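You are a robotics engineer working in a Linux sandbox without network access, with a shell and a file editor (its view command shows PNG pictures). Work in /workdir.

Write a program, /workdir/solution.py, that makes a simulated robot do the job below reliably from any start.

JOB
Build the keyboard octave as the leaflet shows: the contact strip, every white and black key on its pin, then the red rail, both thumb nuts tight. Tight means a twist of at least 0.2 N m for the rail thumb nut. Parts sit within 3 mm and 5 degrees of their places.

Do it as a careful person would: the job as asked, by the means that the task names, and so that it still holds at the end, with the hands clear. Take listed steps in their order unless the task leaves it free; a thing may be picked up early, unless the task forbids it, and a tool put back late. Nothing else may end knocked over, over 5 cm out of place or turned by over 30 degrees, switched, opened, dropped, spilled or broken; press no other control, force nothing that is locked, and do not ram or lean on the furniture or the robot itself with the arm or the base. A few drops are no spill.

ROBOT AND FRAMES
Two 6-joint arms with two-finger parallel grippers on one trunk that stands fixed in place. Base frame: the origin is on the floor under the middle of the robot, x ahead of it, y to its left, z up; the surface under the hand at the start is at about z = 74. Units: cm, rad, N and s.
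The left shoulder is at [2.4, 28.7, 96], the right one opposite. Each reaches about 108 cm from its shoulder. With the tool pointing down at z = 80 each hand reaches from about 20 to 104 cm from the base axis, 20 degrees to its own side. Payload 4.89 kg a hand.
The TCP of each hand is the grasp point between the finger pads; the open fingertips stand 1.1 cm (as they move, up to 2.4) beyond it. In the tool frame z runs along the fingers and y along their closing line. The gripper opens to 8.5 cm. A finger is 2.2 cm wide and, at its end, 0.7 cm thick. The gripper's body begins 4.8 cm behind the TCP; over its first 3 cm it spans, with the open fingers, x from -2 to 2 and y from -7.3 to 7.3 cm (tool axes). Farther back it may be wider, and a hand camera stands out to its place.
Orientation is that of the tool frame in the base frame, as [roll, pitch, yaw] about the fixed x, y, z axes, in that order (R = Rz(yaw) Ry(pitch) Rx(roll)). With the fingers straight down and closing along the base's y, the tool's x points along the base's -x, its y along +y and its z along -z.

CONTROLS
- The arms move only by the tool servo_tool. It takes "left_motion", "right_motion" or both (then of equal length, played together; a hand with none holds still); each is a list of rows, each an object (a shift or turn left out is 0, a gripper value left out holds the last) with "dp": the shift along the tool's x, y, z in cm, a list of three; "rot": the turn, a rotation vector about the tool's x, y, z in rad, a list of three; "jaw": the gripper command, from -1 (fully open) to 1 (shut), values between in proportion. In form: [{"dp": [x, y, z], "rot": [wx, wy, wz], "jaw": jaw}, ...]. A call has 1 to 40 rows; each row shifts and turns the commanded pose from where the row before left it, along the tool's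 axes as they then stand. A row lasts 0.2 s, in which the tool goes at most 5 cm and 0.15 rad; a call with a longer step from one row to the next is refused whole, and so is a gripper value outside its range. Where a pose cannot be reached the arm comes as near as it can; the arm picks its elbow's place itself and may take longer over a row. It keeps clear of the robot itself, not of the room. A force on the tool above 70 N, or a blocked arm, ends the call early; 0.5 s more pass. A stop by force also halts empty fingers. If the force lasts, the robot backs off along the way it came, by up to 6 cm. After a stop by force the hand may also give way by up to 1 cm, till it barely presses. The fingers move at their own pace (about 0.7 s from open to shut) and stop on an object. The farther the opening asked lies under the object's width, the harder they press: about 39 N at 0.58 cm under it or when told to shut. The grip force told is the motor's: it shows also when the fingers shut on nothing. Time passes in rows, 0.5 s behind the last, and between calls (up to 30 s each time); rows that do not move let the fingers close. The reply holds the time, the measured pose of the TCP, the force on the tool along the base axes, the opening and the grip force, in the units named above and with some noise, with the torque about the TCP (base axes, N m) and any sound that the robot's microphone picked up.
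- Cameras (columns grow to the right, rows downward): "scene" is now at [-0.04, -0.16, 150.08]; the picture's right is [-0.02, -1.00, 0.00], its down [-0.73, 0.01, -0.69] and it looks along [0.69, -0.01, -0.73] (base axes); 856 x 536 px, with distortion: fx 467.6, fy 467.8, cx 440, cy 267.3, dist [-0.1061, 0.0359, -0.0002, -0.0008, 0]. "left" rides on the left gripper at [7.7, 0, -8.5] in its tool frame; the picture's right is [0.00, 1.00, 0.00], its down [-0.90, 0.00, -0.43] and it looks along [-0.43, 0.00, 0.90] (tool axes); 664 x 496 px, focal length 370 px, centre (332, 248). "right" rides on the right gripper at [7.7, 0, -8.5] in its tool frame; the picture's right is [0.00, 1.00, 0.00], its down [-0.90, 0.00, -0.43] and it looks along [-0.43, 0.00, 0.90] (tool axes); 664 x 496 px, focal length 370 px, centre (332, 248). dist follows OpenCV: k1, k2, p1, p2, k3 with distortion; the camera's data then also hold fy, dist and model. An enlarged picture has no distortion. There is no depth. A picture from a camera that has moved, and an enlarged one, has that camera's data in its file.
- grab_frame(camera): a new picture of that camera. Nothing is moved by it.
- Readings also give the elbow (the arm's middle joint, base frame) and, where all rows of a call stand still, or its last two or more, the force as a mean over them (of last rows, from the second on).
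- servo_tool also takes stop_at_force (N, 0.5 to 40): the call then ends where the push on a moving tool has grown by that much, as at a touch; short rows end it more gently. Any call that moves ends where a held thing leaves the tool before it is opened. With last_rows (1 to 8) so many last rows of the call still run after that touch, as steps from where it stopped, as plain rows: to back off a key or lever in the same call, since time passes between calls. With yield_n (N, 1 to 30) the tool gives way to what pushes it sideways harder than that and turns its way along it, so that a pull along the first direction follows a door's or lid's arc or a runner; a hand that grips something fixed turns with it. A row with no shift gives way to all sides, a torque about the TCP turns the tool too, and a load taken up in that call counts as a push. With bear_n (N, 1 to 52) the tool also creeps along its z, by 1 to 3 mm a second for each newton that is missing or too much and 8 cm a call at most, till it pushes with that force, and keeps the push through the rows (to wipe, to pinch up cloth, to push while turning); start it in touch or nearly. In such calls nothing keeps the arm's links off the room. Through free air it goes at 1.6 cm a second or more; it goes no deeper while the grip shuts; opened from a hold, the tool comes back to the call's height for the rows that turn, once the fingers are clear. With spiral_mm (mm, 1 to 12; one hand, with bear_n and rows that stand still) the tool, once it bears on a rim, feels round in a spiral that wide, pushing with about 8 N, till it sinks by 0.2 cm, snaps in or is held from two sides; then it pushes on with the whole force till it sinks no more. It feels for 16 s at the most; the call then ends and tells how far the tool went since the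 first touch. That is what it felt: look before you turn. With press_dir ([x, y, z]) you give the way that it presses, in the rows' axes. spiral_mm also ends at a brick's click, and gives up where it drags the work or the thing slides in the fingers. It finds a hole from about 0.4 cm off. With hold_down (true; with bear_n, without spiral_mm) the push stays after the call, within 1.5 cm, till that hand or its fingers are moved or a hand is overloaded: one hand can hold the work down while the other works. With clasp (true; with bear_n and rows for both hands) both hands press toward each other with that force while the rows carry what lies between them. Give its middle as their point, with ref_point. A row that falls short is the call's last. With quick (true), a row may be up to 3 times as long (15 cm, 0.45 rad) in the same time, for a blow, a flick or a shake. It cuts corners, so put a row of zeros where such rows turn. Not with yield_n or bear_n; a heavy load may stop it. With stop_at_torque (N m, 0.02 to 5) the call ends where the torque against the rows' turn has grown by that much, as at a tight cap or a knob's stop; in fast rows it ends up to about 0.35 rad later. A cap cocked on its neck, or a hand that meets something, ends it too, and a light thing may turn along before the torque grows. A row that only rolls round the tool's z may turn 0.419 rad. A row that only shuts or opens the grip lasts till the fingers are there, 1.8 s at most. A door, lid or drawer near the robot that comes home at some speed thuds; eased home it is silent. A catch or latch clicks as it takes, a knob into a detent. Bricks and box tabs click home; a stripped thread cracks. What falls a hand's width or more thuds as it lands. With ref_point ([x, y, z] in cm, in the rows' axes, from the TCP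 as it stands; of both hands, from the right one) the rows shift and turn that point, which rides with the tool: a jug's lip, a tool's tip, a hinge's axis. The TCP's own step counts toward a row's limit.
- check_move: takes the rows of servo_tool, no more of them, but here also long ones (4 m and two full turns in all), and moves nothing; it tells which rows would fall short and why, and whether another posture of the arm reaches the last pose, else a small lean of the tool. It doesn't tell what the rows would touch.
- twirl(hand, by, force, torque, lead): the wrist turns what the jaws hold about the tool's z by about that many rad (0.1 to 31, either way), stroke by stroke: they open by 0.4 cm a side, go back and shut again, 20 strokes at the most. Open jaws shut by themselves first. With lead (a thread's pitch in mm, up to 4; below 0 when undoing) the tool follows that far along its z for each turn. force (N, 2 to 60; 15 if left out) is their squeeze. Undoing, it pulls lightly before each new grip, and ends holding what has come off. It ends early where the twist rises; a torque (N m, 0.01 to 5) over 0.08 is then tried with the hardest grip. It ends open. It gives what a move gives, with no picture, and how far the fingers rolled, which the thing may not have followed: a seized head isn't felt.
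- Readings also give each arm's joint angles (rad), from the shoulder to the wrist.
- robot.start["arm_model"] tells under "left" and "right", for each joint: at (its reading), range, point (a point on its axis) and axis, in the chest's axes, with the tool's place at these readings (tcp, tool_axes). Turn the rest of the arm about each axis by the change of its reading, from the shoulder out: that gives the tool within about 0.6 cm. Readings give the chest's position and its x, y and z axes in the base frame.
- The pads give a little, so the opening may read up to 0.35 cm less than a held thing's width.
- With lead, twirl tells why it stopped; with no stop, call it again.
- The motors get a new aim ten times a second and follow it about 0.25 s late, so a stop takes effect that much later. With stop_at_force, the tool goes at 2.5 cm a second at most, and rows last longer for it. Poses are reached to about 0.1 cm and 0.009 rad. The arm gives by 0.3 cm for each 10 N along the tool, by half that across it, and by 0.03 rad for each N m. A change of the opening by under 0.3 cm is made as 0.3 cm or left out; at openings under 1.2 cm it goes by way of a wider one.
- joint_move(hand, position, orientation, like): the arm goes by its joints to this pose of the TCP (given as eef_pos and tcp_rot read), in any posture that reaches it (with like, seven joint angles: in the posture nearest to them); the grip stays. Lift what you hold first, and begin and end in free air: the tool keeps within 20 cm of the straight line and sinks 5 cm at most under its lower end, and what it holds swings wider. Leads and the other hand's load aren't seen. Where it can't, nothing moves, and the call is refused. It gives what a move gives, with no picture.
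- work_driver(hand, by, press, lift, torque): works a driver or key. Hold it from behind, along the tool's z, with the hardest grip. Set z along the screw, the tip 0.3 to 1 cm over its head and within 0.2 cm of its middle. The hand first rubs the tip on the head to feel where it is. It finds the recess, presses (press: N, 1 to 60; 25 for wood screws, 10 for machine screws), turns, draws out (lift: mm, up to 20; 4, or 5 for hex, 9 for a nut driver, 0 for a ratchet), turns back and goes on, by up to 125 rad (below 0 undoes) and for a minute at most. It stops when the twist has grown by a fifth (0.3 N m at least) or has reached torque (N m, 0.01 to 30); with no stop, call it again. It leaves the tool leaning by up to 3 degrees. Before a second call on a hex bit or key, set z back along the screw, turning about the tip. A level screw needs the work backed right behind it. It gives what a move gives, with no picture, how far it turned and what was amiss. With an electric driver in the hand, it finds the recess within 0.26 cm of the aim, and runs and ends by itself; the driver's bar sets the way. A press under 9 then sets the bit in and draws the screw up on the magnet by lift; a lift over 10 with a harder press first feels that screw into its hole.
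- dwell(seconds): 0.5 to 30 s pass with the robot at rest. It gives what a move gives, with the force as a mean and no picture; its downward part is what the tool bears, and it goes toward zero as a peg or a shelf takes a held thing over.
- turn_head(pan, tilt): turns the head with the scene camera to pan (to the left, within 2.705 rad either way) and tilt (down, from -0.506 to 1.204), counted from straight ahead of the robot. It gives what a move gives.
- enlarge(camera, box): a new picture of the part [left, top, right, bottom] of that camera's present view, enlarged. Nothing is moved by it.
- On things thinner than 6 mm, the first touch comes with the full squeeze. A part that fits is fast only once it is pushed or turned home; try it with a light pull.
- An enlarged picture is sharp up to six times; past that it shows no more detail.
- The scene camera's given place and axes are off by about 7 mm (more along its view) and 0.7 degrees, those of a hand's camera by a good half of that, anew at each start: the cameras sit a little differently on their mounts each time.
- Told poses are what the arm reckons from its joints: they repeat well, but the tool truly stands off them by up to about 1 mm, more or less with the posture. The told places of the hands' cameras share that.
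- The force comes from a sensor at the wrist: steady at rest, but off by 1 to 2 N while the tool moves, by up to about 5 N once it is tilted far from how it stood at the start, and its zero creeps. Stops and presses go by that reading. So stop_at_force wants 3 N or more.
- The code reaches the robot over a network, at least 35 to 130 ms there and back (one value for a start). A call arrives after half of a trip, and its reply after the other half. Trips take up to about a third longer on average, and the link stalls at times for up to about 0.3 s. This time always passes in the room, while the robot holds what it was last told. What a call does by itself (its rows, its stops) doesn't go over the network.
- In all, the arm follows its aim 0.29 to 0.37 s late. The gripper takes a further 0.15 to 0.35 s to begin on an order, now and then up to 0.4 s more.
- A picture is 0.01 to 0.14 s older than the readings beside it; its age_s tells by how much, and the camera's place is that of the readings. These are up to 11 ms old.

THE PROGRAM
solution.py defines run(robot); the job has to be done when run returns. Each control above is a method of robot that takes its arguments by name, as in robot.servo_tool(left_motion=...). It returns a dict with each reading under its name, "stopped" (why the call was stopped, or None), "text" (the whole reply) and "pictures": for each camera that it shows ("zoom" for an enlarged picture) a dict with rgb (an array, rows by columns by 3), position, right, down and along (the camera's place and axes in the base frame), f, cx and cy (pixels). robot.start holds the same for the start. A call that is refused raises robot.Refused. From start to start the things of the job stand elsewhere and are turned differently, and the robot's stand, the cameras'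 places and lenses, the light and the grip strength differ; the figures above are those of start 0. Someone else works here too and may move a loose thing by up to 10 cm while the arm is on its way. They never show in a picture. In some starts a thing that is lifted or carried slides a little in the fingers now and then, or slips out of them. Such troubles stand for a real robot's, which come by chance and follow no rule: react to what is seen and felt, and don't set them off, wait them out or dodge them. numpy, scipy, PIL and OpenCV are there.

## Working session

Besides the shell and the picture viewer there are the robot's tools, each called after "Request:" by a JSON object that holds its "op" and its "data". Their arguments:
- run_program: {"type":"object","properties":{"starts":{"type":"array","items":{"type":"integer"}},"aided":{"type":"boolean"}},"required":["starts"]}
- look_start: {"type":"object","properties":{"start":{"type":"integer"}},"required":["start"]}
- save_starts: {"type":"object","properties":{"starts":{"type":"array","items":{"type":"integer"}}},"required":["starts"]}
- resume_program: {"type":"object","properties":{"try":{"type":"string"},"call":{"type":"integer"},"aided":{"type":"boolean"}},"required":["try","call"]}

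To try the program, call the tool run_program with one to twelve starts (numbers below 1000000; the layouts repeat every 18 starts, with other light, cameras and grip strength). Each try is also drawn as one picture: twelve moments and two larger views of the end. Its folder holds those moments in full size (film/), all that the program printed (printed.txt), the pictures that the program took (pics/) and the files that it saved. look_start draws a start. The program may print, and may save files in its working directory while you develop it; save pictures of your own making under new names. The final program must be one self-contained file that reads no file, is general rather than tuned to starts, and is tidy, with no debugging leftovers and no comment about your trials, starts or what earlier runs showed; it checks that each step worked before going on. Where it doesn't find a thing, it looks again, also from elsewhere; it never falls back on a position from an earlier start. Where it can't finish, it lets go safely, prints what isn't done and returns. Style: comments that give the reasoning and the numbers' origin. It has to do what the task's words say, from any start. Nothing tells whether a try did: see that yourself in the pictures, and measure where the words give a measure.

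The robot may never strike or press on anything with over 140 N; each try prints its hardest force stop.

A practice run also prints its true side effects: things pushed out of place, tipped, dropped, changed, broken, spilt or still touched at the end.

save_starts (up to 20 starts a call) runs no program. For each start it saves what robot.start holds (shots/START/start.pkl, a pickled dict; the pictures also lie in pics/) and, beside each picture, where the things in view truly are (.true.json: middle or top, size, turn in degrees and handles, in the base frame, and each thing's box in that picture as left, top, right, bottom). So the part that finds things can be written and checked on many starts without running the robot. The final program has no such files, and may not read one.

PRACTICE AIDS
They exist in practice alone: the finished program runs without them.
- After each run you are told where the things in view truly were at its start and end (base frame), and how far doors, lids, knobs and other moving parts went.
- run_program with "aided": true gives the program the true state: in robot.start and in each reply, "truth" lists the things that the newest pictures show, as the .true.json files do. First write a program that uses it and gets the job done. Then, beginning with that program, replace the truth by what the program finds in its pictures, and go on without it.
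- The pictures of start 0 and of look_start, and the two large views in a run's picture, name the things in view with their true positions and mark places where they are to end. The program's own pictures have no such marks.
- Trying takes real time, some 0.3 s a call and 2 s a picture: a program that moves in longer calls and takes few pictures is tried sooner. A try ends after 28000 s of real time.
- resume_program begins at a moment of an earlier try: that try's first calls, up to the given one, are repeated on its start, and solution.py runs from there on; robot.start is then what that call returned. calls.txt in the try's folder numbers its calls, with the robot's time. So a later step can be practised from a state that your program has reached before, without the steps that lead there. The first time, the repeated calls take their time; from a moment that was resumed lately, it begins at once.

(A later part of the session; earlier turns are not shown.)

```bash
cd /workdir; cat src/55_grips*; cat dev/t_plan.py dev/worlds.py
```

```text
# ----------------------------------------------------------------------------
# Grips. All that a shape allows are listed once, the plainest first; a plan is
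# the first of them that is in reach and clear of everything, at both ends.
# ----------------------------------------------------------------------------

APPROACH = 5.0      # the hand comes in straight from this far, after a last look


@dataclass(eq=False)
class Grip:
    pose: np.ndarray    # of the tool in the part's frame, with the fingers shut on it
    width: float
    quarter: int        # which face of the part the hand comes from
    cost: float


@lru_cache(maxsize=None)
def grips(family, shape, quarter):
    """Ways to hold a shape from above while the given face is up. Leaning about the
    closing line keeps the pads flat on the part, and gains reach: 6 cm at 15 degrees."""
    lying = rot_x(quarter * np.pi / 2) @ rigid(-shape.middle)
    points = carry(lying, Shape(shape.solids, spacing=0.1).points)
    aims = [(rigid((station, 0, 0)) @ rot_z(spin), 0, 0.3 * rank) for rank, station in enumerate(family.stations)
            for spin in np.arange(0, 6.2, np.pi if quarter % 2 else 2 * np.pi / max(family.symmetry, 2))]
    if family is BLACKS and quarter % 2:
        # Close behind the board no finger fits beside such a key, but its raised part (7.55 long) fits the
        # jaws lengthwise: a little askew, so that one pad passes its tail and the other its sloping front.
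        aims += [(rigid((-1.2, -quarter * out, 0)) @ rot_z(spin - quarter * askew), 7.55 + 0.8 * askew, 5 + out - 15 * askew)
                 for out in np.arange(0.8, 2.8, 0.05) for spin in (np.pi / 2, -np.pi / 2) for askew in (0.12, 0.07)]
    found = []
    for (aim, narrowest, cost), lean, deeper in itertools.product(aims, np.arange(-6, 7) * 0.15,
                                                                  [0] if quarter else (0, 0.2, -0.15)):
        tool = aim @ rot_y(lean) @ DOWN
        x, y, z = carry(inv(tool), points).T
        if (abs(x) < 0.9).any():
            tip = z[abs(x) < 1.1].min() + (family.depth + deeper) / np.cos(lean)
            if quarter:     # the pads' lower corners stay above what the key lies on
                tip = min(tip, (points[:, 2].max() - 0.15 - 1.1 * abs(np.sin(lean))) / np.cos(lean))
            # The width has to be the same if the pads land 0.2 farther either way.
            sure, maybe = (y[(abs(x) < half) & (z < tip - 0.1)] for half in (0.9, 1.3))
            if len(sure) and max(narrowest, np.ptp(maybe) - 0.25) < np.ptp(sure) < FULL_OPEN - 0.65:
                width = np.ptp(sure)
                pose = inv(lying) @ tool @ rigid((0, sure.min() + width / 2, tip - tip_reach(width)))
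                found.append(Grip(pose, width, quarter, cost + 3 * abs(lean) + 6 * lean ** 2 + 4 * abs(deeper)))
    return sorted(found, key=lambda grip: grip.cost)


@dataclass(eq=False)
class Pick:
    """A grip on a lying part. With a slant the hand comes in a little askew,
    and the part, being light, rolls square to the pads as they shut."""
    arm: Arm
    part: Part
    grip: Grip
    slant: float
    play: float         # between each open pad and the part

    @property
    def opening(self):
        return min(self.grip.width + 2 * self.play, FULL_OPEN)

    @property
    def pose(self):
        pads = rigid((0, 0, tip_reach(self.grip.width) - 0.3))
        return self.part.pose @ self.grip.pose @ pads @ rot_x(self.slant) @ inv(pads)

    def reachable(self):
        return self.arm.reaches(self.pose, backed_off(self.pose, APPROACH), raised(self.pose, 3), spare=0.3)

    def clear_of(self, obstacles):
        """The fingers need more room while they go down than where they only close."""
        hands = [hand_at(self.pose, self.opening), hand_at(self.pose, self.grip.width)]
        return clear(hands, obstacles, 0.08) and clear([hand_at(backed_off(self.pose, 0.3), self.opening)],
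                                                       [self.part, *obstacles], 0.2)


def picks(arms, part, most_slant):
    """The picks that are in reach, the plainest first."""
    options = []
    for arm, grip in itertools.product(arms, grips(part.family, part.shape, part.quarter)):
        far = norm(part.middle - arm.shoulder) / 30
        options += [(grip.cost + far + 8 * abs(slant) + (play < 0.5), Pick(arm, part, grip, slant, play))
                    for slant in np.arange(-5, 6) * 0.12 if abs(slant) <= min(most_slant, 0.9 / grip.width)
                    for play in (0.6, 0.35)]
    ranked = [pick for _, pick in sorted(options, key=lambda option: option[0])]
    # A nearly straight elbow is less exact, so those picks come last.
    return (pick for roomy in (True, False) for pick in ranked
            if pick.arm.reaches(pick.pose) == roomy and pick.reachable())


NUT_OPENING = 3.6   # lets the pads pass round a nut's corners
RELEASE = 0.25      # each pad opens this far in the seat, where the next key is close by


def release_height(bench, seat, tool, width, slack=0.0):
    """The lowest height above its seat at which the fingers can let go of a part, or None."""
    for height in np.arange(0, seat.drop + slack + 0.01, 0.1):
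        hands = [hand_at(raised(tool, height), width + 2 * play) for play in (0, RELEASE)]
        if clear(hands, bench.obstacles(), 0.07):
            return height
    return None


def way_in(seat, side):
    """Poses, counted from its seat, that lead a part to the tips of its pins.
    The white keys have 0.08 of play each, which is all the room that a black key has in its slot. So it
    dips one edge in first, shoves that neighbour aside, levels out, and shoves the other one."""
    if seat.family is not BLACKS:
        return [rigid((0, 0, seat.entry + 0.4))]
    steps = ((0.08, -0.25, 0.5, 0.25), (0.08, -0.25, -0.03, 0.25), (0.08, 0.11, -0.03, 0.25),
             (0.08, 0.11, -0.17, 0), (0, 0, -0.17, 0))
    return [rigid((ahead, side * aside, seat.entry + up), (-side * roll, 0, 0)) for ahead, aside, up, roll in steps]


def seating(bench, arm, grip, seat):
    """The way round (a pose in the chassis' frame) in which a part so held can go in, or None."""
    options = []
    for turn in np.arange(seat.family.symmetry) * 2 * np.pi / seat.family.symmetry:
        tool = bench.chassis.pose @ seat.pose @ rot_z(turn) @ grip.pose
        # From the robot's side the camera looks along a key to its hole, and sees the chassis beyond.
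        # Nor is a white key pressed home at its head, which overhangs the bar.
        sees_hole = tool[0, 0] < 0.3 and grip.pose[0, 3] > -4 or seat.family is RAILS
        if sees_hole and arm.reaches(tool, raised(tool, seat.entry + 2.5)):
            options.append((tool[0, 0], turn, tool))
    for _, turn, tool in sorted(options, key=lambda option: option[0]):
        if release_height(bench, seat, tool, grip.width) is not None:
            return seat.pose @ rot_z(turn)
    return None


def direct_plan(bench, arms, part):
    """A pick, a seat and the way round for a part that can go straight in, or None."""
    if part.quarter:
        return None
    seats = [seat for seat in bench.open_seats(part.family) if seat.shape is part.shape]
    seats.sort(key=lambda seat: norm(bench.in_seat(seat).middle - part.middle))
    obstacles, ways = bench.obstacles(part), lru_cache(maxsize=None)(seating)
    for pick in picks(arms, part, 0.12):
        seat = next((seat for seat in seats if ways(bench, pick.arm, pick.grip, seat) is not None), None)
        if seat and pick.clear_of(obstacles):
            return pick, seat, ways(bench, pick.arm, pick.grip, seat)
    return None


def free_spots(bench, overview, part, quarter):
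    """Poses of a part on bare mat with room for the fingers, the handiest first:
    near the front, where both arms reach, and pointing the way it will go in."""
    lying = rot_x(quarter * np.pi / 2) @ rigid(-part.shape.middle)
    lying = raised(lying, -carry(lying, part.shape.corners)[:, 2].min())
    grid = box(np.arange(-12, 13, 2), np.arange(-34, 35, 2), np.arange(-3, 5) * np.pi / 4)
    cost = np.hypot(grid[:, 0] + 9, (grid[:, 1] + bench.mat.pose[1, 3]) / 2) / 6 + abs(grid[:, 2])
    room = box(np.linspace(-1, 1, 21) * (part.shape.radius + 0.5), np.linspace(-2.6, 2.6, 9), [0])
    things = [thing for thing in bench.things(part) if thing.shape is not BOARD]
    for x, y, yaw in grid[cost.argsort()]:
        spot = bench.mat.pose @ rigid((x, y, 0), (0, 0, yaw))
        if (blueness(overview.colours(overview.project(carry(spot, room)[None]))).mean() > 0.93
                and clear([Body(part.shape, spot @ lying)], things, 2.0)):
            yield spot @ lying


def put_down_plan(bench, overview, arms, arm, part, grip):
    """Where a part so held can be laid, such that the next step with it will work; or None."""
    obstacles = bench.obstacles(part)
    for spot in itertools.islice(free_spots(bench, overview, part, grip.quarter), 300):
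        tool = spot @ grip.pose
        if (arm.reaches(tool, backed_off(tool, APPROACH))
                and clear([hand_at(tool, grip.width), hand_at(tool, grip.width + 1)], obstacles, 0.03)
                and (grip.quarter or direct_plan(bench, arms, Part(part.shape, spot, part.family)))):
            return spot
    return None


def handover_plan(bench, overview, arms, part):
    """For a key on its side or back: a pick, the other hand's grip a quarter turn nearer
    its top, and a pose low over the mat where both hands lean 45 degrees to their own side."""
    quarter, obstacles = part.quarter - np.sign(part.quarter), bench.obstacles(part)
    poses = [raised(spot, 4.5) @ rot_x((part.quarter - quarter) * np.pi / 4)
             for spot in itertools.islice(free_spots(bench, overview, part, quarter), 60)]

    @lru_cache(maxsize=None)
    def suiting(arm, grip):
        return {index for index, tool in enumerate(pose @ grip.pose for pose in poses)
                if tool[1, 2] * arm.side < -0.5 and arm.reaches(tool, backed_off(tool, APPROACH))
                and clear([hand_at(tool, 4)], obstacles, 1.2)}

    @lru_cache(maxsize=None)
    def apart(*both):
        return Body.gap(*(hand_at(grip.pose, grip.width + 1.2) for grip in both)) > 1.5

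    seconds = [grip for grip in grips(part.family, part.shape, quarter) if grip.cost < 2]
    for pick in picks(arms, part, 0):
        taker = next(arm for arm in arms if arm is not pick.arm)
        if pick.grip.width < 3 and pick.clear_of(obstacles):
            for second in seconds:
                suited = suiting(pick.arm, pick.grip) & suiting(taker, second)
                if suited and apart(pick.grip, second):
                    return pick, Pick(taker, part, second, 0, 0.6), poses[min(suited)]
    return None


def tipping_plan(bench, overview, arms, nut):
    """A nut on its rim or back is too small to hand over. A hand that takes it leaning one way and sets it down
    leaning the other tips it a quarter turn. Gives the pick and the grip as it will then be, or None."""
    quarters, lying, width = (nut.quarter, nut.quarter - np.sign(nut.quarter)), nut.pose, np.ptp(NUT.corners[:, 0])
    ups = np.array([rot_x(quarter * np.pi / 2)[2, :3] for quarter in quarters])     # before and after, in its own axes
    spins = [0] if nut.quarter % 2 else np.arange(8) * np.pi / 4
    for lean, spin, flip, arm in itertools.product(np.radians((45, 55, 35)), spins, (1, -1), arms):
        tool = rot_x(np.sign(nut.quarter) * lean - nut.quarter * np.pi / 2) @ rot_z(flip * np.pi / 2) @ DOWN
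        # As deep as it goes with the pads' corners 0.15 above the ground both times.
        tip = ((NUT.corners @ ups.T).min(0) + 0.15 + 1.1 * abs(ups @ tool[:3, 0])) @ ups
        before, after = (Grip(backed_off(rigid(tip) @ tool, tip_reach(width)), width, quarter, 0) for quarter in quarters)
        nut.pose = lying @ rot_z(spin)
        pick = Pick(arm, nut, before, 0, 0.6)
        if (pick.reachable() and pick.clear_of(bench.obstacles(nut))
                and put_down_plan(bench, overview, arms, arm, nut, after) is not None):
            return pick, after
    return None


def stroke_plan(bench, arms, seat):
    """The arm, grip and range of headings that turn a nut fastest. A hand that
    has to lean to get there circles about the stud, in shorter and slower strokes."""
    nut, options = bench.in_seat(seat), []
    obstacles = [thing for thing in bench.things() if norm(thing.middle - nut.middle) > 0.1]
    for arm, grip in itertools.product(arms, grips(NUTS, NUT, 0)):
        lean, middle, half = grip.pose[0, 2], arm.radial(nut.middle), 0.0
        if grip.pose[1, 1] > 0.99 and lean > -0.01:
            while half < 2.6:
                tools = [nut.pose @ rot_z(middle + side * (half + 0.1)) @ grip.pose for side in (-1, 1)]
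                if not (arm.reaches(*tools) and clear([hand_at(tool, NUT_OPENING) for tool in tools], obstacles, 0.1)):
                    break
                half += 0.1
            turn = 0.14 if lean > 0.01 else 0.3     # per row; only a pure roll may go faster
            seconds = 4 * half * 0.2 / turn + 4     # there and back, and the jaws' time
            options.append((half / seconds / (1 + 0.2 * grip.cost), arm, grip, middle + half, middle - half, turn))
    speed, *plan = max(options, key=lambda option: option[0])
    if speed == 0:
        raise Trouble(f"the {seat.name} is out of reach")
    return plan


exec(open('/workdir/dev/lib.py').read()); exec(open('/workdir/dev/worlds.py').read())
for s in eval(sys.argv[1]):
    B=world(s); arms=[Arm(FakeRobot(s),n) for n in ('left','right')]; V=Blue(); V.B=B; T0=time.time()
    print('== layout',s,B.chassis.pose[:2,3])
    for fam in STEPS:
        for it in range(14):
            if not B.open_seats(fam): break
            parts=sorted((p for p in B.loose if p.family is fam),key=lambda p:norm(p.middle-B.chassis.middle)); t0=time.time()
            plan=next(filter(None,(direct_plan(B,arms,p) for p in parts)),None)
            if plan:
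                pick,seat,place=plan; h=release_height(B,seat,B.chassis.pose@place@pick.grip.pose,pick.grip.width)
                B.loose.remove(pick.part); B.filled.append(seat)
                if pick.grip.cost>.9 or pick.slant or pick.play<.5 or time.time()-t0>3: print('  ',seat.name,pick.part.middle.round(0)[:2],gdesc(pick),'drop%.1f'%h,'%.0fs'%(time.time()-t0))
                if fam is NUTS:
                    a,g,st,en,tu=stroke_plan(B,arms,seat); 
                    if tu<.2 or st-en<5: print('   strokes',a.name,round(np.arcsin(g.pose[0,2]),2),round(st-en,1))
                continue
            done=False
            for part in parts:
                plan=part.quarter and handover_plan(B,V,arms,part)
                if plan:
                    a,b,pose=plan; spot=put_down_plan(B,V,arms,b.arm,part,b.grip)
                    print('   HANDOVER',part.middle.round(0)[:2],gdesc(a),'|',gdesc(b),pose[:2,3].round(0),None if spot is None else (spot[:2,3].round(0),round(heading(spot),1)),'%.0fs'%(time.time()-t0))
                    if spot is not None: part.pose=spot; done=True
                    break
                ob=B.obstacles(part)
                for pick in itertools.islice((k for k in picks(arms,part,.6) if k.clear_of(ob)),20):
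                    spot=put_down_plan(B,V,arms,pick.arm,part,pick.grip)
                    if spot is not None:
                        print('   RESTAGE',part.middle.round(0)[:2],round(heading(part.pose),1),gdesc(pick),spot[:2,3].round(0),round(heading(spot),1),'%.0fs'%(time.time()-t0)); part.pose=spot; done=True; break
                if done: break
            if not done:
                print('   STUCK',fam.name,[(p.middle.round(1),round(heading(p.pose),2),p.quarter) for p in parts],'%.0fs'%(time.time()-t0))
                for p in parts: B.loose.remove(p)
                B.filled+=B.open_seats(fam)
    print('   total %.0fs'%(time.time()-T0),flush=True)
# true start worlds of the 18 layouts (headings of keys on their sides from the pictures)
import json
def world(s):
    T=json.load(open(glob.glob(f'/workdir/shots/{s}/pics/*scene*.true.json')[0]))['things']
    st=[t for t in T if 'strip' in t['name']][0]['centre']; C=np.array([st[0]-4,st[1]-25.5,75.65])
    B=Bench(Body(CHASSIS,rigid(C)),Body(MAT,rigid(C+[-2,0,-.6])))
    SH={'right':(WHITES,RIGHT_NOTCHED),'twice':(WHITES,TWICE_NOTCHED),'left':(WHITES,LEFT_NOTCHED),'loose':(BLACKS,BLACK_KEY),'contact':(STRIPS,STRIP),'red':(RAILS,RAIL),'rail':(NUTS,NUT)}
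    SIDE={(2,0):(-114,90,0),(11,0):(48,90,0),(1,0):(-102,90,-3),(7,0):(70,-90,-3),(12,0):(-79,90,0),(14,0):(82,90,0),(15,0):(-89,-90,0),(3,0):(-97,-90,0),(3,1):(-106,-90,0)}
    for t in T:
        k=t['name'].split()[0]
        if k not in SH: continue
        f,sh=SH[k]; c=np.array(t['centre']); h=t['yaw']+(0 if f in (STRIPS,RAILS) else 90); roll=0; pitch=0
        if t['tilt']==90:
            key=(s,int(s==3 and c[1]<-30))
            if key in SIDE: h,roll,pitch=SIDE[key]
            else: print('side?',s,t); h,roll=t['yaw'],90
        elif t['tilt']==30: h,roll,pitch=-83,-30,-4
        elif t['tilt']>0:
            d=np.array([np.cos(np.radians(h)),np.sin(np.radians(h))]); m=C[:2]-[2,0]
            out=lambda p:(abs(p-m)-[17,39]).max()
            pitch=t['tilt']*(1 if out(c[:2]+4*d)<out(c[:2]-4*d) else -1)
        if f is STRIPS: c=c-[0,0,.25]
        p=Part(sh,rigid(c,(0,0,np.radians(h)))@rot_y(-np.radians(pitch))@rot_x(np.radians(roll))@rigid(-sh.middle),f)
        B.lay(p); B.loose.append(p)
    return B
class FakeRobot:
    def __init__(s,n): s.start=pickle.load(open(f'/workdir/shots/{n}/start.pkl','rb'))
class Blue:
    def project(s,p): return p
    def colours(s,p):
        q=carry(inv(s.B.mat.pose),p); bad=(abs(q[...,:2])>[16.6,38.6]).any(-1)|((q[...,0]>3)&(q[...,1]>14))
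        return bad[...,None]*np.array([0,1,2.])
def gdesc(pick):
    g=pick.grip.pose; t=carry(g,[0,0,tip_reach(pick.grip.width)])
    return '%s x%.1f z%.2f lean%.2f fl%d sl%.2f pl%.2f w%.2f'%(pick.arm.name[0],t[0],t[2],np.arcsin(g[0,2]),g[0,0]>0,pick.slant,pick.play,pick.grip.width)
```

```bash
cd /workdir; sed -n 330,510p src/60_job*; cat src/50_bench*
```

```text
            self.measure_load(arm)
            if height() < max(lowest, seat.drop) + 0.25:
                return tool()
            arm.move(raised(arm.pose, seat.entry + 0.8 - min(height(), seat.entry)), step=1)
        raise Trouble(f"the {seat.name} does not go onto its pins")

    def press_home(self, arm, seat, tool):
        """Push on the part's top with shut fingers; how far above its place they come to rest."""
        arm.move(raised(tool, seat.family.depth + 2), step=1.5, rest=0)
        arm.set_jaws(0)
        touched = arm.feel(raised(tool, seat.family.depth - 0.6), force=5, step=0.2)
        height = hand_at(arm.pose, 0).gap(self.bench.in_seat(seat))
        arm.move(raised(arm.pose, 3), step=1.5, rest=0)
        return height if touched else np.inf

    def screw_down(self, seat):
        """Run the nut down in strokes, and tighten it in small steps once it resists."""
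        arm, grip, start, end, turn = stroke_plan(self.bench, self.arms, seat)
        nut, middle = self.bench.in_seat(seat), (start + end) / 2

        def tool(angle):
            """The hand at a heading about the stud; it sinks with the thread as it turns."""
            return raised(nut.pose, PITCH * (angle - end) / (2 * np.pi)) @ rot_z(angle) @ grip.pose

        def swing(begin, goal, **options):
            angles = np.linspace(begin, goal, int(abs(goal - begin) / turn) + 2)[1:]
            return arm.play([tool(angle) for angle in angles], origin=tool(begin), **options)

        def take_hold():
            arm.move(tool(start), rest=0)
            arm.set_jaws(0)
            if arm.opening < 1:     # no more than the stud
                self.bench.filled.remove(seat)
                self.doubt(Part(NUT, nut.pose, NUTS))
                raise Trouble(f"the {seat.name} is not on its stud")

        def go_back():
            arm.set_jaws(NUT_OPENING)
            swing(middle + wrap(heading(inv(nut.pose) @ arm.pose @ inv(grip.pose)) - middle), start)

        def tighten():
            """The most twist that the nut takes. The pads roll up to 0.7 rad on its knurl before they bite."""
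            idle, twists = arm.twist(nut.middle), []
            take_hold()
            for angle in np.arange(start, max(start - 1.3, end + 0.07), -0.07):
                swing(angle, angle - 0.07)
                twists.append(arm.twist(nut.middle) - idle)
                if twists[-1] > TIGHT:
                    break
            go_back()
            return max(twists)

        self.travel(arm, raised(tool(start), 3.5), NUT_OPENING)
        arm.feel(tool(start), force=5, step=0.4)
        if norm(difference(arm.pose, tool(start))[:3]) > 0.3:
            raise Trouble(f"something is in the way of the {seat.name}")
        # The nut has 6.3 turns to go; the rest is for what the pads lose in each stroke.
        for _ in range(int(10 * 2 * np.pi / (start - end))):
            take_hold()
            resisted = swing(start, end, stop_at_torque=0.15)
            go_back()
            twist = tighten() if resisted else 0
            if twist > TIGHT - 0.06:
                if self.press_home(arm, seat, tool(start)) > 0.3:
                    raise Trouble(f"the {seat.name} binds above the rail")
                print(f"The {seat.name} is tight at {twist:.2f} N m.")
                return self.bench.tight.append(seat)
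        raise Trouble(f"the {seat.name} does not get tight")

    def fit_one(self, family):
        """Bring one part of the family into its seat, or one step nearer to it."""
        bench = self.bench
        parts = sorted((part for part in bench.loose if part.family is family),
                       key=lambda part: norm(part.middle - bench.chassis.middle))
        if self.doubted or not parts:
            return self.survey(family)
        surplus = [part for part in parts if sum(other.shape is part.shape for other in parts)
                   > sum(seat.shape is part.shape for seat in bench.open_seats(family))]
        for part in surplus:
            self.doubt(part)
        if surplus:
            raise Trouble(f"one {family.name} has been taken for another kind")
        plan = next(filter(None, (direct_plan(bench, self.arms, part) for part in parts)), None)
        if plan is None:
            return self.prepare(parts)
        pick, seat, place = plan
        arm = pick.arm
        self.pick_up(pick)
        tool = self.insert(arm, seat, place)
        self.let_go(arm, RELEASE)
        if abs(self.press_home(arm, seat, tool) - seat.proud) > 0.3:
            self.doubt(pick.part)
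            raise Trouble(f"the {seat.name} did not go down")
        bench.filled.append(seat)

    def draw_back(self):
        """Lift both hands off the work, after noting what they no longer hold."""
        for arm in self.arms:
            arm.note(self.robot.dwell(seconds=0.5))
            if arm.load and arm.opening < self.grip.width - 0.5:
                self.doubt(arm.load)
                arm.load = None
            if not arm.load and 0.5 < arm.opening < FULL_OPEN - 1:
                arm.set_jaws(arm.opening + 0.6)
            if arm.pose[2, 3] < TABLE_Z + 13:
                arm.play(arm.route([raised(arm.pose, 3)], 1, 0.1))

    def recover(self):
        """Get both hands empty, and make sure of the chassis."""
        self.draw_back()
        if self.bench:
            view = self.head_view(self.bench.area())
            self.follow_chassis(view)
            for arm in self.arms:
                if arm.load:
                    self.put_down(arm, view)

    def next_step(self):
        """What is to be done next in the leaflet's order, or None."""
        if self.bench is None:
            return self.find_bench
        for seat in SEATS:
            if seat not in self.bench.filled:
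                return lambda: self.fit_one(seat.family)
            if seat.family is NUTS and seat not in self.bench.tight:
                return lambda: self.screw_down(seat)
        return None

    def clock(self):
        return max(arm.reply["clock"] for arm in self.arms)

    def build(self):
        """Work through the leaflet, for as long as it gets on."""
        left, deadline, shaken = None, np.inf, False
        while self.clock() < deadline:
            try:
                if shaken:
                    self.recover()
                shaken, step = False, self.next_step()
                if step is None:
                    return
                step()
            except Trouble as trouble:
                print("Setback:", trouble)
                shaken = True
            if left is None or len(self.undone()) < left:
                left, deadline = len(self.undone()), self.clock() + PATIENCE

    def undone(self):
        filled, tight = (self.bench.filled, self.bench.tight) if self.bench else ((), ())
        return ([seat.name for seat in SEATS if seat not in filled]
                + ["tightening the " + seat.name for seat in SEATS if seat.family is NUTS and seat not in tight])

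    def leave(self):
        """End with the hands empty and clear. What cannot be laid on the mat is set down where it is."""
        with suppress(Trouble):
            if self.undone():
                self.recover()
        for arm in self.arms:
            with suppress(Trouble):
                if arm.load:
                    arm.feel(raised(arm.pose, TABLE_Z - arm.pose[2, 3]), force=4, step=0.4)
                    self.let_go(arm, 0.5)
                    arm.move(raised(arm.pose, 5))
                self.park(arm)


def run(robot):
    job = Job(robot)
    try:
        job.build()
    finally:
        job.leave()
        print("Not done: " + ", ".join(job.undone()) if job.undone() else "The octave is built and both nuts are tight.")
# ----------------------------------------------------------------------------
# The bench: what lies where, and where each part belongs.
# ----------------------------------------------------------------------------

TABLE_Z = 74.0                  # as stated for the surface under the hands
BOARD_THICKNESS = 1.05
# These four are in the frame of the mat, which covers all but a rim of a wooden board.
MAT = Shape([box((-16.6, 16.6), (-38.6, 38.6), (-0.05, 0))], spacing=1.0)
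BOARD = Shape([box((-17, 17), (-39, 39), (-BOARD_THICKNESS, 0))], spacing=0.5)
TABLE = Shape([box((-60, 60), (-90, 90), (-20, -BOARD_THICKNESS))], spacing=200)
BACKDROP = Shape([box((27.5, 60), (-60, 25), (-BOARD_THICKNESS, 28))], spacing=200)     # kept free for the leaflet


@dataclass(eq=False)
class Seat:
    """A part's place in the chassis' frame. entry is how far above it the part
    meets the tips of its pins, drop how much of that it may slide down by itself.
    proud is how far above its seated shape a finger then meets it."""
    name: str
    family: Family
    shape: Shape
    pose: np.ndarray
    entry: float
    drop: float
    proud: float = 0.0


def key_seat(name, family, shape, pin, hole):
    return Seat(name, family, shape, rigid((PIN_X - hole, pin * PIN_PITCH, 1.0)), 1.8, 1.1)


# The leaflet's order. As on any keyboard C and F are notched on the right, E and B on the left.
SEATS = ([Seat("contact strip", STRIPS, STRIP, rigid((1.7, 0, 0), (0, 0, np.pi / 2)), 1.55, 0.7, 0.55)]    # proud: its domes
         + [key_seat("white key " + note, WHITES, WHITES.shapes[kind], 6 - 2 * i, 6.5)
            for i, (note, kind) in enumerate(zip("CDEFGAB", (0, 1, 2, 0, 1, 1, 2)))]
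         + [key_seat(f"black key {note} sharp", BLACKS, BLACK_KEY, pin, 4.05)
            for note, pin in zip("CDFGA", (5, 3, -1, -3, -5))]
         + [Seat("rail", RAILS, RAIL, rigid((PIN_X, 0, 2.85), (0, 0, np.pi / 2)), 2.25, 1.0)]
         # A nut slides onto its stud until 0.6 above the rail, where the thread begins.
         + [Seat(side + " thumb nut", NUTS, NUT, rigid((PIN_X, sign * STUD_Y, 3.75)), 1.35, 0.65, 0.6)
            for side, sign in (("left", 1), ("right", -1))])
STEPS = (STRIPS, WHITES, BLACKS, RAILS, NUTS)


@lru_cache(maxsize=2)
def built_shape(seats):
    """The chassis together with the parts in these seats."""
    return Shape(CHASSIS.solids + [carry(seat.pose, solid) for seat in seats for solid in seat.shape.solids],
                 [(carry(seat.pose, ring), side) for seat in seats for ring, side in seat.shape.marks], spacing=0.4)


class Bench:
    def __init__(self, chassis, mat):
        self.chassis, self.mat = chassis, mat
        self.loose = []                     # parts that lie about
        self.filled, self.tight = [], []    # seats that hold their part, and those whose nut is tight

    def in_seat(self, seat):
        return Body(seat.shape, self.chassis.pose @ seat.pose)

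    def open_seats(self, family):
        return [seat for seat in SEATS if seat.family is family and seat not in self.filled]

    def missing(self, family):
        return len(self.open_seats(family)) - sum(part.family is family for part in self.loose)

    def assembly(self):
        return [self.chassis, *map(self.in_seat, self.filled)]

    def work(self):
        return Body(built_shape(tuple(self.filled)), self.chassis.pose)

    def things(self, without=None):
        return [Body(BOARD, self.mat.pose), *self.assembly(), *(part for part in self.loose if part is not without)]

    def obstacles(self, without=None):
        return [Body(TABLE, self.mat.pose), Body(BACKDROP, self.mat.pose), *self.things(without)]

    def known(self, family):
        """What a newly seen part of the family cannot be."""
        return self.loose + [self.in_seat(seat) for seat in self.filled if seat.family is family]

    def is_over_chassis(self, point):
        return (abs(carry(inv(self.chassis.pose), point)[:2]) < CHASSIS.corners.max(0)[:2]).all()

    def floors(self, point):
        """The heights at which a part is likely to lie there: on the table or the mat, or on the bars or the keys."""
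        if self.is_over_chassis(point):
            return self.chassis.pose[2, 3] + np.array([1.0, 2.8])
        return self.mat.pose[2, 3] + np.array([-BOARD_THICKNESS, 0])

    def area(self):
        """Where parts may lie: the board, and the table within 14 cm of it up to the leaflet."""
        x, y = self.mat.pose[:2, 3]
        return x - 31, x + 27, y - 53, y + 53

    def explains(self, view, point, bodies):
        """Whether the line of sight through a point passes close by one of the bodies."""
        ray = view.pose[:3, 3] - point
        points = point + np.outer(np.arange(-2, 2.1, 0.25), ray / ray[2])
        return any(body.shape.gap(carry(inv(body.pose), points)).min() < 0.4 for body in bodies)

    def add(self, part):
        """Put a part on the map, or into the seat that it is found to sit in."""
        for seat in self.open_seats(part.family):
            offsets = carry(part.pose, part.shape.corners)[:, None] - carry(self.in_seat(seat).pose, seat.shape.corners)
            if seat.shape is part.shape and norm(offsets, axis=2).min(1).max() < 0.3:
                return self.filled.append(seat)
        if not self.is_over_chassis(part.middle):
            self.lay(part)
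        self.loose.append(part)

    def lay(self, part):
        """The surface under a part tells its height and tilt more exactly than two views do."""
        axis, square = part.axis, part.quarter * np.pi / 2
        pitch = np.arcsin(axis[2, 0])
        doubtful = 0.15 if part.family.symmetry == 1 else 0.3       # a flat part hardly shows its roll
        part.pose = (axis @ rot_y(pitch if abs(pitch) * part.shape.radius < 0.22 else 0)
                     @ rot_x(square if abs(part.roll - square) < doubtful else part.roll) @ rigid(-part.shape.middle))
        points = carry(inv(self.mat.pose) @ part.pose, part.shape.hull)
        on_board = (abs(points[:, :2]) < BOARD.corners.max(0)[:2] - 0.2).all(1)
        sunk = (-BOARD_THICKNESS * ~on_board - points[:, 2]).max()
        if part.family in (STRIPS, RAILS) and sunk < -0.6:
            sunk += BOARD_THICKNESS         # these two are laid out on sticks as thick as the board
        if abs(sunk) < 0.5:
            part.pose = raised(part.pose, sunk)
```

```bash
cd /workdir; cat src/00_head.py src/10_geom.py src/20_shapes.py src/30_arm.py
```

```text
"""Build the keyboard octave: contact strip, white keys, black keys, rail, thumb nuts.

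The head camera finds the chassis, on which both hand cameras are then calibrated.
Every loose part is identified from two close views, looked at once more before
it is gripped, measured in the fingers, lowered onto its pins by touch and pressed
home. A key that lies on its side is passed from hand to hand; one that lies
awkwardly is first laid on the mat. The nuts are tightened by the wrist's torque.
"""

import itertools
from contextlib import suppress
from dataclasses import dataclass
from functools import lru_cache

import cv2
import numpy as np
from numpy.linalg import inv, norm
from scipy.optimize import least_squares
from scipy.spatial import ConvexHull, KDTree
from scipy.spatial.transform import Rotation


class Trouble(Exception):
    """A step did not work out; the caller looks again or gives up."""


# ----------------------------------------------------------------------------
# Poses are 4 x 4 matrices; lengths are in cm and angles in rad.
# ----------------------------------------------------------------------------

def rigid(shift=(0, 0, 0), turn=(0, 0, 0)):
    pose = np.eye(4)
    pose[:3, :3] = cv2.Rodrigues(np.array(turn, float))[0]
    pose[:3, 3] = shift
    return pose


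def rot_x(angle):
    return rigid(turn=(angle, 0, 0))


def rot_y(angle):
    return rigid(turn=(0, angle, 0))


def rot_z(angle):
    return rigid(turn=(0, 0, angle))


def raised(pose, height):
    return rigid((0, 0, height)) @ pose


def backed_off(pose, distance):
    return pose @ rigid((0, 0, -distance))


def carry(pose, points):
    return np.asarray(points) @ pose[:3, :3].T + pose[:3, 3]


def rotvec(pose):
    return Rotation.from_matrix(pose[:3, :3]).as_rotvec()


def shifted(pose, change):
    """The pose after a shift and a turn (six numbers) in its own axes."""
    return pose @ rigid(change[:3], change[3:])


def difference(pose, other):
    """Shift and turn from one pose to another, in the axes of the first."""
    change = inv(pose) @ other
    return np.r_[change[:3, 3], rotvec(change)]


def heading(pose):
    return np.arctan2(pose[1, 0], pose[0, 0])


def wrap(angle):
    return (angle + np.pi) % (2 * np.pi) - np.pi


def unit(vector):
    return vector / np.maximum(norm(vector, axis=-1, keepdims=True), 1e-9)


DOWN = rot_y(np.pi)     # fingers down, closing along y, camera on the robot's side


# ----------------------------------------------------------------------------
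# Shapes. One model of each thing serves for fitting it to pictures, for
# telling what it hides, and for keeping clear of it.
# ----------------------------------------------------------------------------

def box(x, y, z):
    return np.array(list(itertools.product(x, y, z)), float)


def circle(x, y, z, radius, sides=16):
    angle = np.arange(sides) * 2 * np.pi / sides
    return np.c_[x + radius * np.cos(angle), y + radius * np.sin(angle), np.full(sides, z)]


def peg(x, y, heights, radius, sides=8):
    return np.vstack([circle(x, y, z, radius, sides) for z in heights])


class Shape:
    """A union of convex solids, each given by its corners. Marks are outlines
    of holes on a level face, as (corners, +1 on top or -1 beneath)."""

    def __init__(self, solids, marks=(), spacing=0.3, glossy=False):
        self.solids, self.marks, self.glossy = solids, marks, glossy
        planes, edges = [], []
        for corners in solids:
            hull = ConvexHull(corners)
            faces = np.unique(hull.equations.round(6) + 0.0, axis=0)
            planes.append(faces)
            on = abs(corners @ faces[:, :3].T + faces[:, 3]) < 1e-3
            for a, b in itertools.combinations(range(len(faces)), 2):
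                ends = corners[on[:, a] & on[:, b]]
                if len(ends) == 2:
                    edges.append((*ends, faces[a, :3], faces[b, :3]))
        for ring, side in marks:
            face = np.array([0, 0, side])
            edges += [(a, b, face, face) for a, b in zip(ring, np.roll(ring, 1, 0))]
        self.planes = np.vstack(planes)
        self.first = np.cumsum([0] + [len(p) for p in planes[:-1]])
        rows = []
        for a, b, face, other in edges:
            count = int(np.ceil(norm(b - a) / spacing))
            rows += [np.r_[a + (b - a) * (i + 0.5) / count, (b - a) / count, face, other] for i in range(count)]
        points, steps, faces, others = np.split(np.array(rows), 4, axis=1)
        # Where another solid covers one of its two faces, an edge is only a seam.
        self.is_mark = (faces == others).all(1)
        real = self.is_mark | ((self.gap(points + 0.02 * faces - 0.005 * others) > 0)
                               & (self.gap(points + 0.02 * others - 0.005 * faces) > 0))
        self.points, self.steps, self.faces, self.others, self.is_mark = (
            a[real] for a in (points, steps, faces, others, self.is_mark))
        self.corners = np.vstack(solids)
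        self.hull = np.r_[self.corners, self.points]
        self.middle = (self.corners.min(0) + self.corners.max(0)) / 2
        self.radius = norm(self.corners - self.middle, axis=1).max()

    def gap(self, points):
        """About how far each point lies outside the shape (inside: below zero)."""
        beyond = self.planes[:, :3] @ points.T + self.planes[:, 3:]
        return np.maximum.reduceat(beyond, self.first).min(0)

    def hides(self, points, eye):
        """Whether the line from each point to the eye passes through the shape."""
        start = self.planes[:, :3] @ points.T + self.planes[:, 3:] + 0.02
        rate = (self.planes[:, :3] @ eye + self.planes[:, 3])[:, None] + 0.02 - start
        crossing = -start / np.where(abs(rate) < 1e-9, 1e-9, rate)
        enters = np.maximum.reduceat(np.where(rate <= -1e-9, crossing, 0).clip(0), self.first)
        leaves = np.minimum.reduceat(np.where(rate > -1e-9, crossing, 1).clip(None, 1), self.first)
        return (enters < leaves).any(0)


@dataclass(eq=False)
class Body:
    shape: Shape
    pose: np.ndarray

    @property
    def middle(self):
        return carry(self.pose, self.shape.middle)

    @property
    def lowest(self):
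        return carry(self.pose, self.shape.corners)[:, 2].min()

    def gap(self, other):
        """The least distance between two bodies, to within the spacing of their edge points."""
        mine, theirs = carry(self.pose, self.shape.corners), carry(other.pose, other.shape.corners)
        apart = np.maximum(mine.min(0) - theirs.max(0), theirs.min(0) - mine.max(0)).max()
        if apart > 3:
            return apart
        return min(one.shape.gap(carry(inv(one.pose) @ two.pose, two.shape.hull)).min()
                   for one, two in ((self, other), (other, self)))


def clear(bodies, obstacles, margin):
    return all(body.gap(obstacle) > margin for obstacle in obstacles for body in bodies)


# All sizes below were measured in the hand cameras' pictures. A part's frame
# lies in the middle of its underside, with x along it, toward a key's hole.

def through_hole(x, top, radius):
    return [(circle(x, 0, top, radius, 10), 1), (circle(x, 0, 0, radius, 10), -1)]


def white_key(right, left):
    """A head and a tail, which is notched to 0.545 from the middle."""
    return Shape([box((-7.5, -2.7), (-1.115, 1.115), (0, 1.8)), box((-2.7, 7.5), (-right, left), (0, 1.8))],
                 through_hole(6.5, 1.8, 0.2), spacing=0.2)


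RIGHT_NOTCHED, LEFT_NOTCHED = white_key(0.545, 1.115), white_key(1.115, 0.545)
TWICE_NOTCHED = white_key(0.545, 0.545)
BLACK_KEY = Shape([np.r_[box((-5.05, 2.5), (-0.55, 0.55), (0, 1.8)), box((-4.55, 2.5), (-0.46, 0.46), [2.9])],
                   box((2.5, 5.05), (-0.55, 0.55), (0, 1.8))], through_hole(4.05, 1.8, 0.21), 0.2, glossy=True)
STRIP = Shape([box((-9.5, 9.5), (-1, 1), (0, 0.3)), box((-7.95, 7.95), (-0.9, 0.9), (0.3, 0.45))],
              through_hole(-8.8, 0.3, 0.25) + through_hole(8.8, 0.3, 0.25))
RAIL = Shape([box((-11, 11), (-1.1, 1.1), (0, 0.9))], through_hole(-10, 0.9, 0.35) + through_hole(10, 0.9, 0.35))
NUT = Shape([peg(0, 0, (0.3, 1.3), 1.24, 24), peg(0, 0, (0, 0.3), 0.75, 16)], through_hole(0, 1.3, 0.32), spacing=0.2)

# The chassis' frame lies in the middle of its plate's top, with x toward the pins and y
# toward the low notes. An octave is 16.5 cm wide, and the pins stand half a white key apart.
PLATE_THICKNESS, PIN_X, PIN_PITCH, STUD_Y = 0.6, 6.5, 16.5 / 14, 10.0
CHASSIS = Shape(
    [box((-8, 8), (-11.45, 11.45), (-PLATE_THICKNESS, 0)),
     box((5.3, 7.8), (-8.3, 8.3), (0, 1.0)),                        # bar that carries the pins
     box((-2.2, -1.4), (-8.3, 8.3), (0, 1.0))]                      # bar that the keys rest on
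    + [box((-6.39, -5.45), (y - 0.79, y + 0.79), (0, 2.44)) for y in np.arange(-6, 7, 2) * PIN_PITCH]
    + [peg(PIN_X, k * PIN_PITCH, (1.0, 2.6), 0.15) for k in range(-6, 7) if k != 1]
    + [solid for side in (-1, 1) for solid in (
        peg(1.7, 8.8 * side, (0, 1.35), 0.16),                      # pin for the strip
        peg(PIN_X, STUD_Y * side, (0, 2.85), 0.7, 16),
        peg(PIN_X, STUD_Y * side, (2.85, 4.9), 0.3))], spacing=0.4)

FULL_OPEN = 8.5
# The hand camera's nominal place in the tool frame (columns: right, down, along).
CAMERA = rigid((7.7, 0, -8.5), (0, -np.radians(25.5), 0)) @ rot_z(np.pi / 2)


def tip_reach(opening):
    """How far the fingertips stand beyond the TCP. They swing on links 5.7 cm
    long, from 1.1 cm when open to 2.4 cm when nearly shut."""
    return np.sqrt(5.7 ** 2 - (opening / 2 - 0.6) ** 2) - 3.3


@lru_cache(maxsize=None)
def hand_shape(opening, with_camera):
    """Pads, pad carriers, finger links, body and camera in the tool frame."""
    inner, tip = opening / 2, tip_reach(opening)
    sections = [(1.1, [(inner, tip), (inner + 0.7, tip), (inner + 0.7, tip - 3.75), (inner, tip - 3.75)]),
                (1.1, [(inner + 0.5, tip - 0.63), (inner + 1.15, tip - 0.63), (inner + 1.4, tip - 1.15),
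                       (inner + 1.5, tip - 3.75), (inner + 0.5, tip - 3.75)]),
                (1.4, [(inner + 1.4, tip - 3.4), (inner + 3.1, tip - 4.7), (max(6.3, inner + 3.1), -5.8),
                       (6.5, -8.5), (2, -8.5)]),
                (2.0, [(inner, tip - 3.9), (inner + 1.4, tip - 3.9), (2.2, -8.5), (0.6, -8.5)])]
    solids = [np.array([(x, side * y, z) for y, z in outline for x in (-half, half)])
              for half, outline in sections for side in (-1, 1)]
    camera = carry(CAMERA, box((-3, 3), (-2.2, 2.2), (-3.5, 0.3)))
    return Shape(solids + [peg(0, 0, (-26, -7.8), 4.8)] + [camera] * with_camera, spacing=0.6)


def hand_at(pose, opening, with_camera=True):
    return Body(hand_shape(round(float(np.clip(opening, 0, FULL_OPEN)), 1), with_camera), pose)

# ----------------------------------------------------------------------------
# Arms
# ----------------------------------------------------------------------------

def jaw_order(opening):
    return float(np.clip(1 - 2 * opening / FULL_OPEN, -1, 1))


class Arm:
    """One arm: its reach, its moves and the true place of its camera."""

    def __init__(self, robot, name):
        self.robot, self.name = robot, name
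        self.side = 1 if name == "left" else -1
        self.mount = Body(None, np.eye(4))      # the true camera frame within the told one
        self.load, self.held = None, None       # the part in the fingers, and its pose in the tool frame
        self.home = rigid((43, 47 * self.side, 100)) @ DOWN     # out of the head's and the other arm's way
        self.note(robot.start)
        model = robot.start["arm_model"][name]
        point, axis = np.array(model["point"]), np.array(model["axis"])
        flat = lambda a, b: norm(np.cross(point[b] - point[a], axis[1]))
        self.shoulder = point[0] + robot.start["chest position"]
        self.stretch = flat(1, 3) + flat(3, 4)              # upper arm plus forearm
        self.offset = (point[5] - point[0]) @ axis[1]       # wrist beside the arm's plane
        self.wrist_link = abs((point[6] - point[5]) @ axis[5])
        wrist = point[5] + axis[5] * ((point[6] - point[5]) @ axis[5])
        self.hand_link = norm(model["tcp"] - wrist)

    def note(self, reply):
        self.reply = reply
        self.pose = rigid(reply[self.name + "_eef_pos"],
                          Rotation.from_euler("xyz", reply[self.name + "_tcp_rot"]).as_rotvec())
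        self.opening = reply[self.name + "_grip_width"]
        if self.load:
            self.load.pose = self.pose @ self.held
        return reply

    def bodies(self, pose, opening):
        """The hand at a pose, and what it holds."""
        return [hand_at(pose, opening)] + ([Body(self.load.shape, pose @ self.held)] if self.load else [])

    def look(self):
        picture = self.robot.grab_frame(camera=self.name)["pictures"][self.name]
        # The opening of a firm grip reads a little less than it is.
        return View(picture, self.mount, [hand_at(self.pose, self.opening + 0.05, with_camera=False)])

    def posture(self, pose):
        """Closed-form wrist geometry for a tool pose: the spare reach, the
        last joint's angle, and the two wrist points."""
        wrist = pose[:3, 3] - self.hand_link * pose[:3, 2]
        out = wrist - self.shoulder
        span = max(np.hypot(out[0], out[1]), abs(self.offset) + 1)
        pan = np.arctan2(out[1], out[0]) - np.arcsin(self.offset / span)
        across = np.array([-np.sin(pan), np.cos(pan), 0])
        link = unit(np.cross(pose[:3, 2], across))
        forearm_end = wrist - self.wrist_link * link
        spare = self.stretch - norm(np.cross(forearm_end - self.shoulder, across))
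        roll = np.arctan2(link @ pose[:3, 1], -link @ pose[:3, 0])
        return spare, roll, wrist, forearm_end

    def reaches(self, *poses, spare=0.8):
        """The elbow keeps a little bend and the last joint stays 0.07 rad off its stop."""
        return all(s > spare and abs(roll) < 2.98 for s, roll, _, _ in map(self.posture, poses))

    def radial(self, point):
        """The horizontal direction from the shoulder to a point, as an angle."""
        return np.arctan2(point[1] - self.shoulder[1], point[0] - self.shoulder[0])

    def path(self, start, goal, step, turn):
        """Poses along a straight line. The roll about the tool's z is taken
        the way round that does not run into the last joint's stop."""
        roll = self.posture(goal)[1] - self.posture(start)[1]
        swing = rotvec(goal @ rot_z(-roll) @ inv(start))
        shift = goal[:3, 3] - start[:3, 3]
        angle = norm(swing + roll * unit(start[:3, 2] + goal[:3, 2]))
        count = max(1, int(np.ceil(max(norm(shift) / step, angle / turn))))
        poses = []
        for part in np.arange(1, count + 1) / count:
            pose = rigid(turn=swing * part) @ start @ rot_z(roll * part)
            pose[:3, 3] = start[:3, 3] + shift * part
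            poses.append(pose)
        return poses

    def route(self, goals, step, turn):
        """Poses through the goals, with a still row at each so as not to cut the corner."""
        poses = []
        for goal in goals:
            if not poses or not np.allclose(goal, poses[-1]):
                poses += poses[-1:] + self.path(poses[-1] if poses else self.pose, goal, step, turn)
        return poses

    def play(self, poses, opening=None, rest=0, origin=None, **options):
        """Send the poses as rows; True if a call was stopped early. Rows go on from the commanded pose.
        In free air the measured one stands for it; a hand that is held back needs it given as origin."""
        rows, last = [], self.pose if origin is None else origin
        for pose in poses:
            change = difference(last, pose)
            rows.append({"dp": change[:3].tolist(), "rot": change[3:].tolist()})
            last = pose
        rows += [{"dp": [0, 0, 0]} for _ in range(rest)]
        if opening is not None:
            rows[0]["jaw"] = jaw_order(opening)
        for first in range(0, len(rows), 40):
            try:
                self.note(self.robot.servo_tool(**{self.name + "_motion": rows[first:first + 40]}, **options))
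            except self.robot.Refused as refusal:
                raise Trouble(f"a move was refused: {refusal}") from refusal
            if self.reply["stopped"]:
                return True
        return False

    def move(self, *goals, opening=None, step=4.5, turn=0.14, rest=1):
        """Go through the goals in free air."""
        stopped = self.play(self.route(goals, step, turn), opening, rest)
        if stopped or norm(self.pose[:3, 3] - goals[-1][:3, 3]) > 1.0:
            raise Trouble(f"the {self.name} arm did not arrive: {self.reply['stopped']}")

    def feel(self, *goals, force, step):
        """Go through the goals until something is touched; True if it was. A stop comes
        about a row late, and each mm of that adds 3 N: so the step sets how gentle it is."""
        return self.play(self.route(goals, step, 0.05), stop_at_force=force)

    def set_jaws(self, opening):
        self.note(self.robot.servo_tool(**{self.name + "_motion": [{"jaw": jaw_order(opening)}]}))

    def twist(self, axis):
        """The torque on the hand about the vertical through a point, in N m."""
        lever = (self.pose[:3, 3] - axis) / 100
        return self.reply[self.name + "_ft_torque"][2] + np.cross(lever, self.reply[self.name + "_force"])[2]

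    def viewpoints(self, target, distance, yaw, aside=0.0, lean=0.0):
        """Tool poses in reach that show the target 11 degrees above the picture's middle, clear
        of the fingers, and by the angle aside to its right; the least outward lean comes first."""
        radial = self.radial(target)
        ray = carry(CAMERA, distance * unit(np.array([np.tan(aside), -0.2, 1])))
        for outward in np.arange(lean, 0.8, 0.05):
            pose = rot_z(radial) @ rot_y(-outward) @ rot_z(yaw - radial) @ DOWN
            pose[:3, 3] = target - carry(pose, ray)
            if self.reaches(pose):
                yield pose
```

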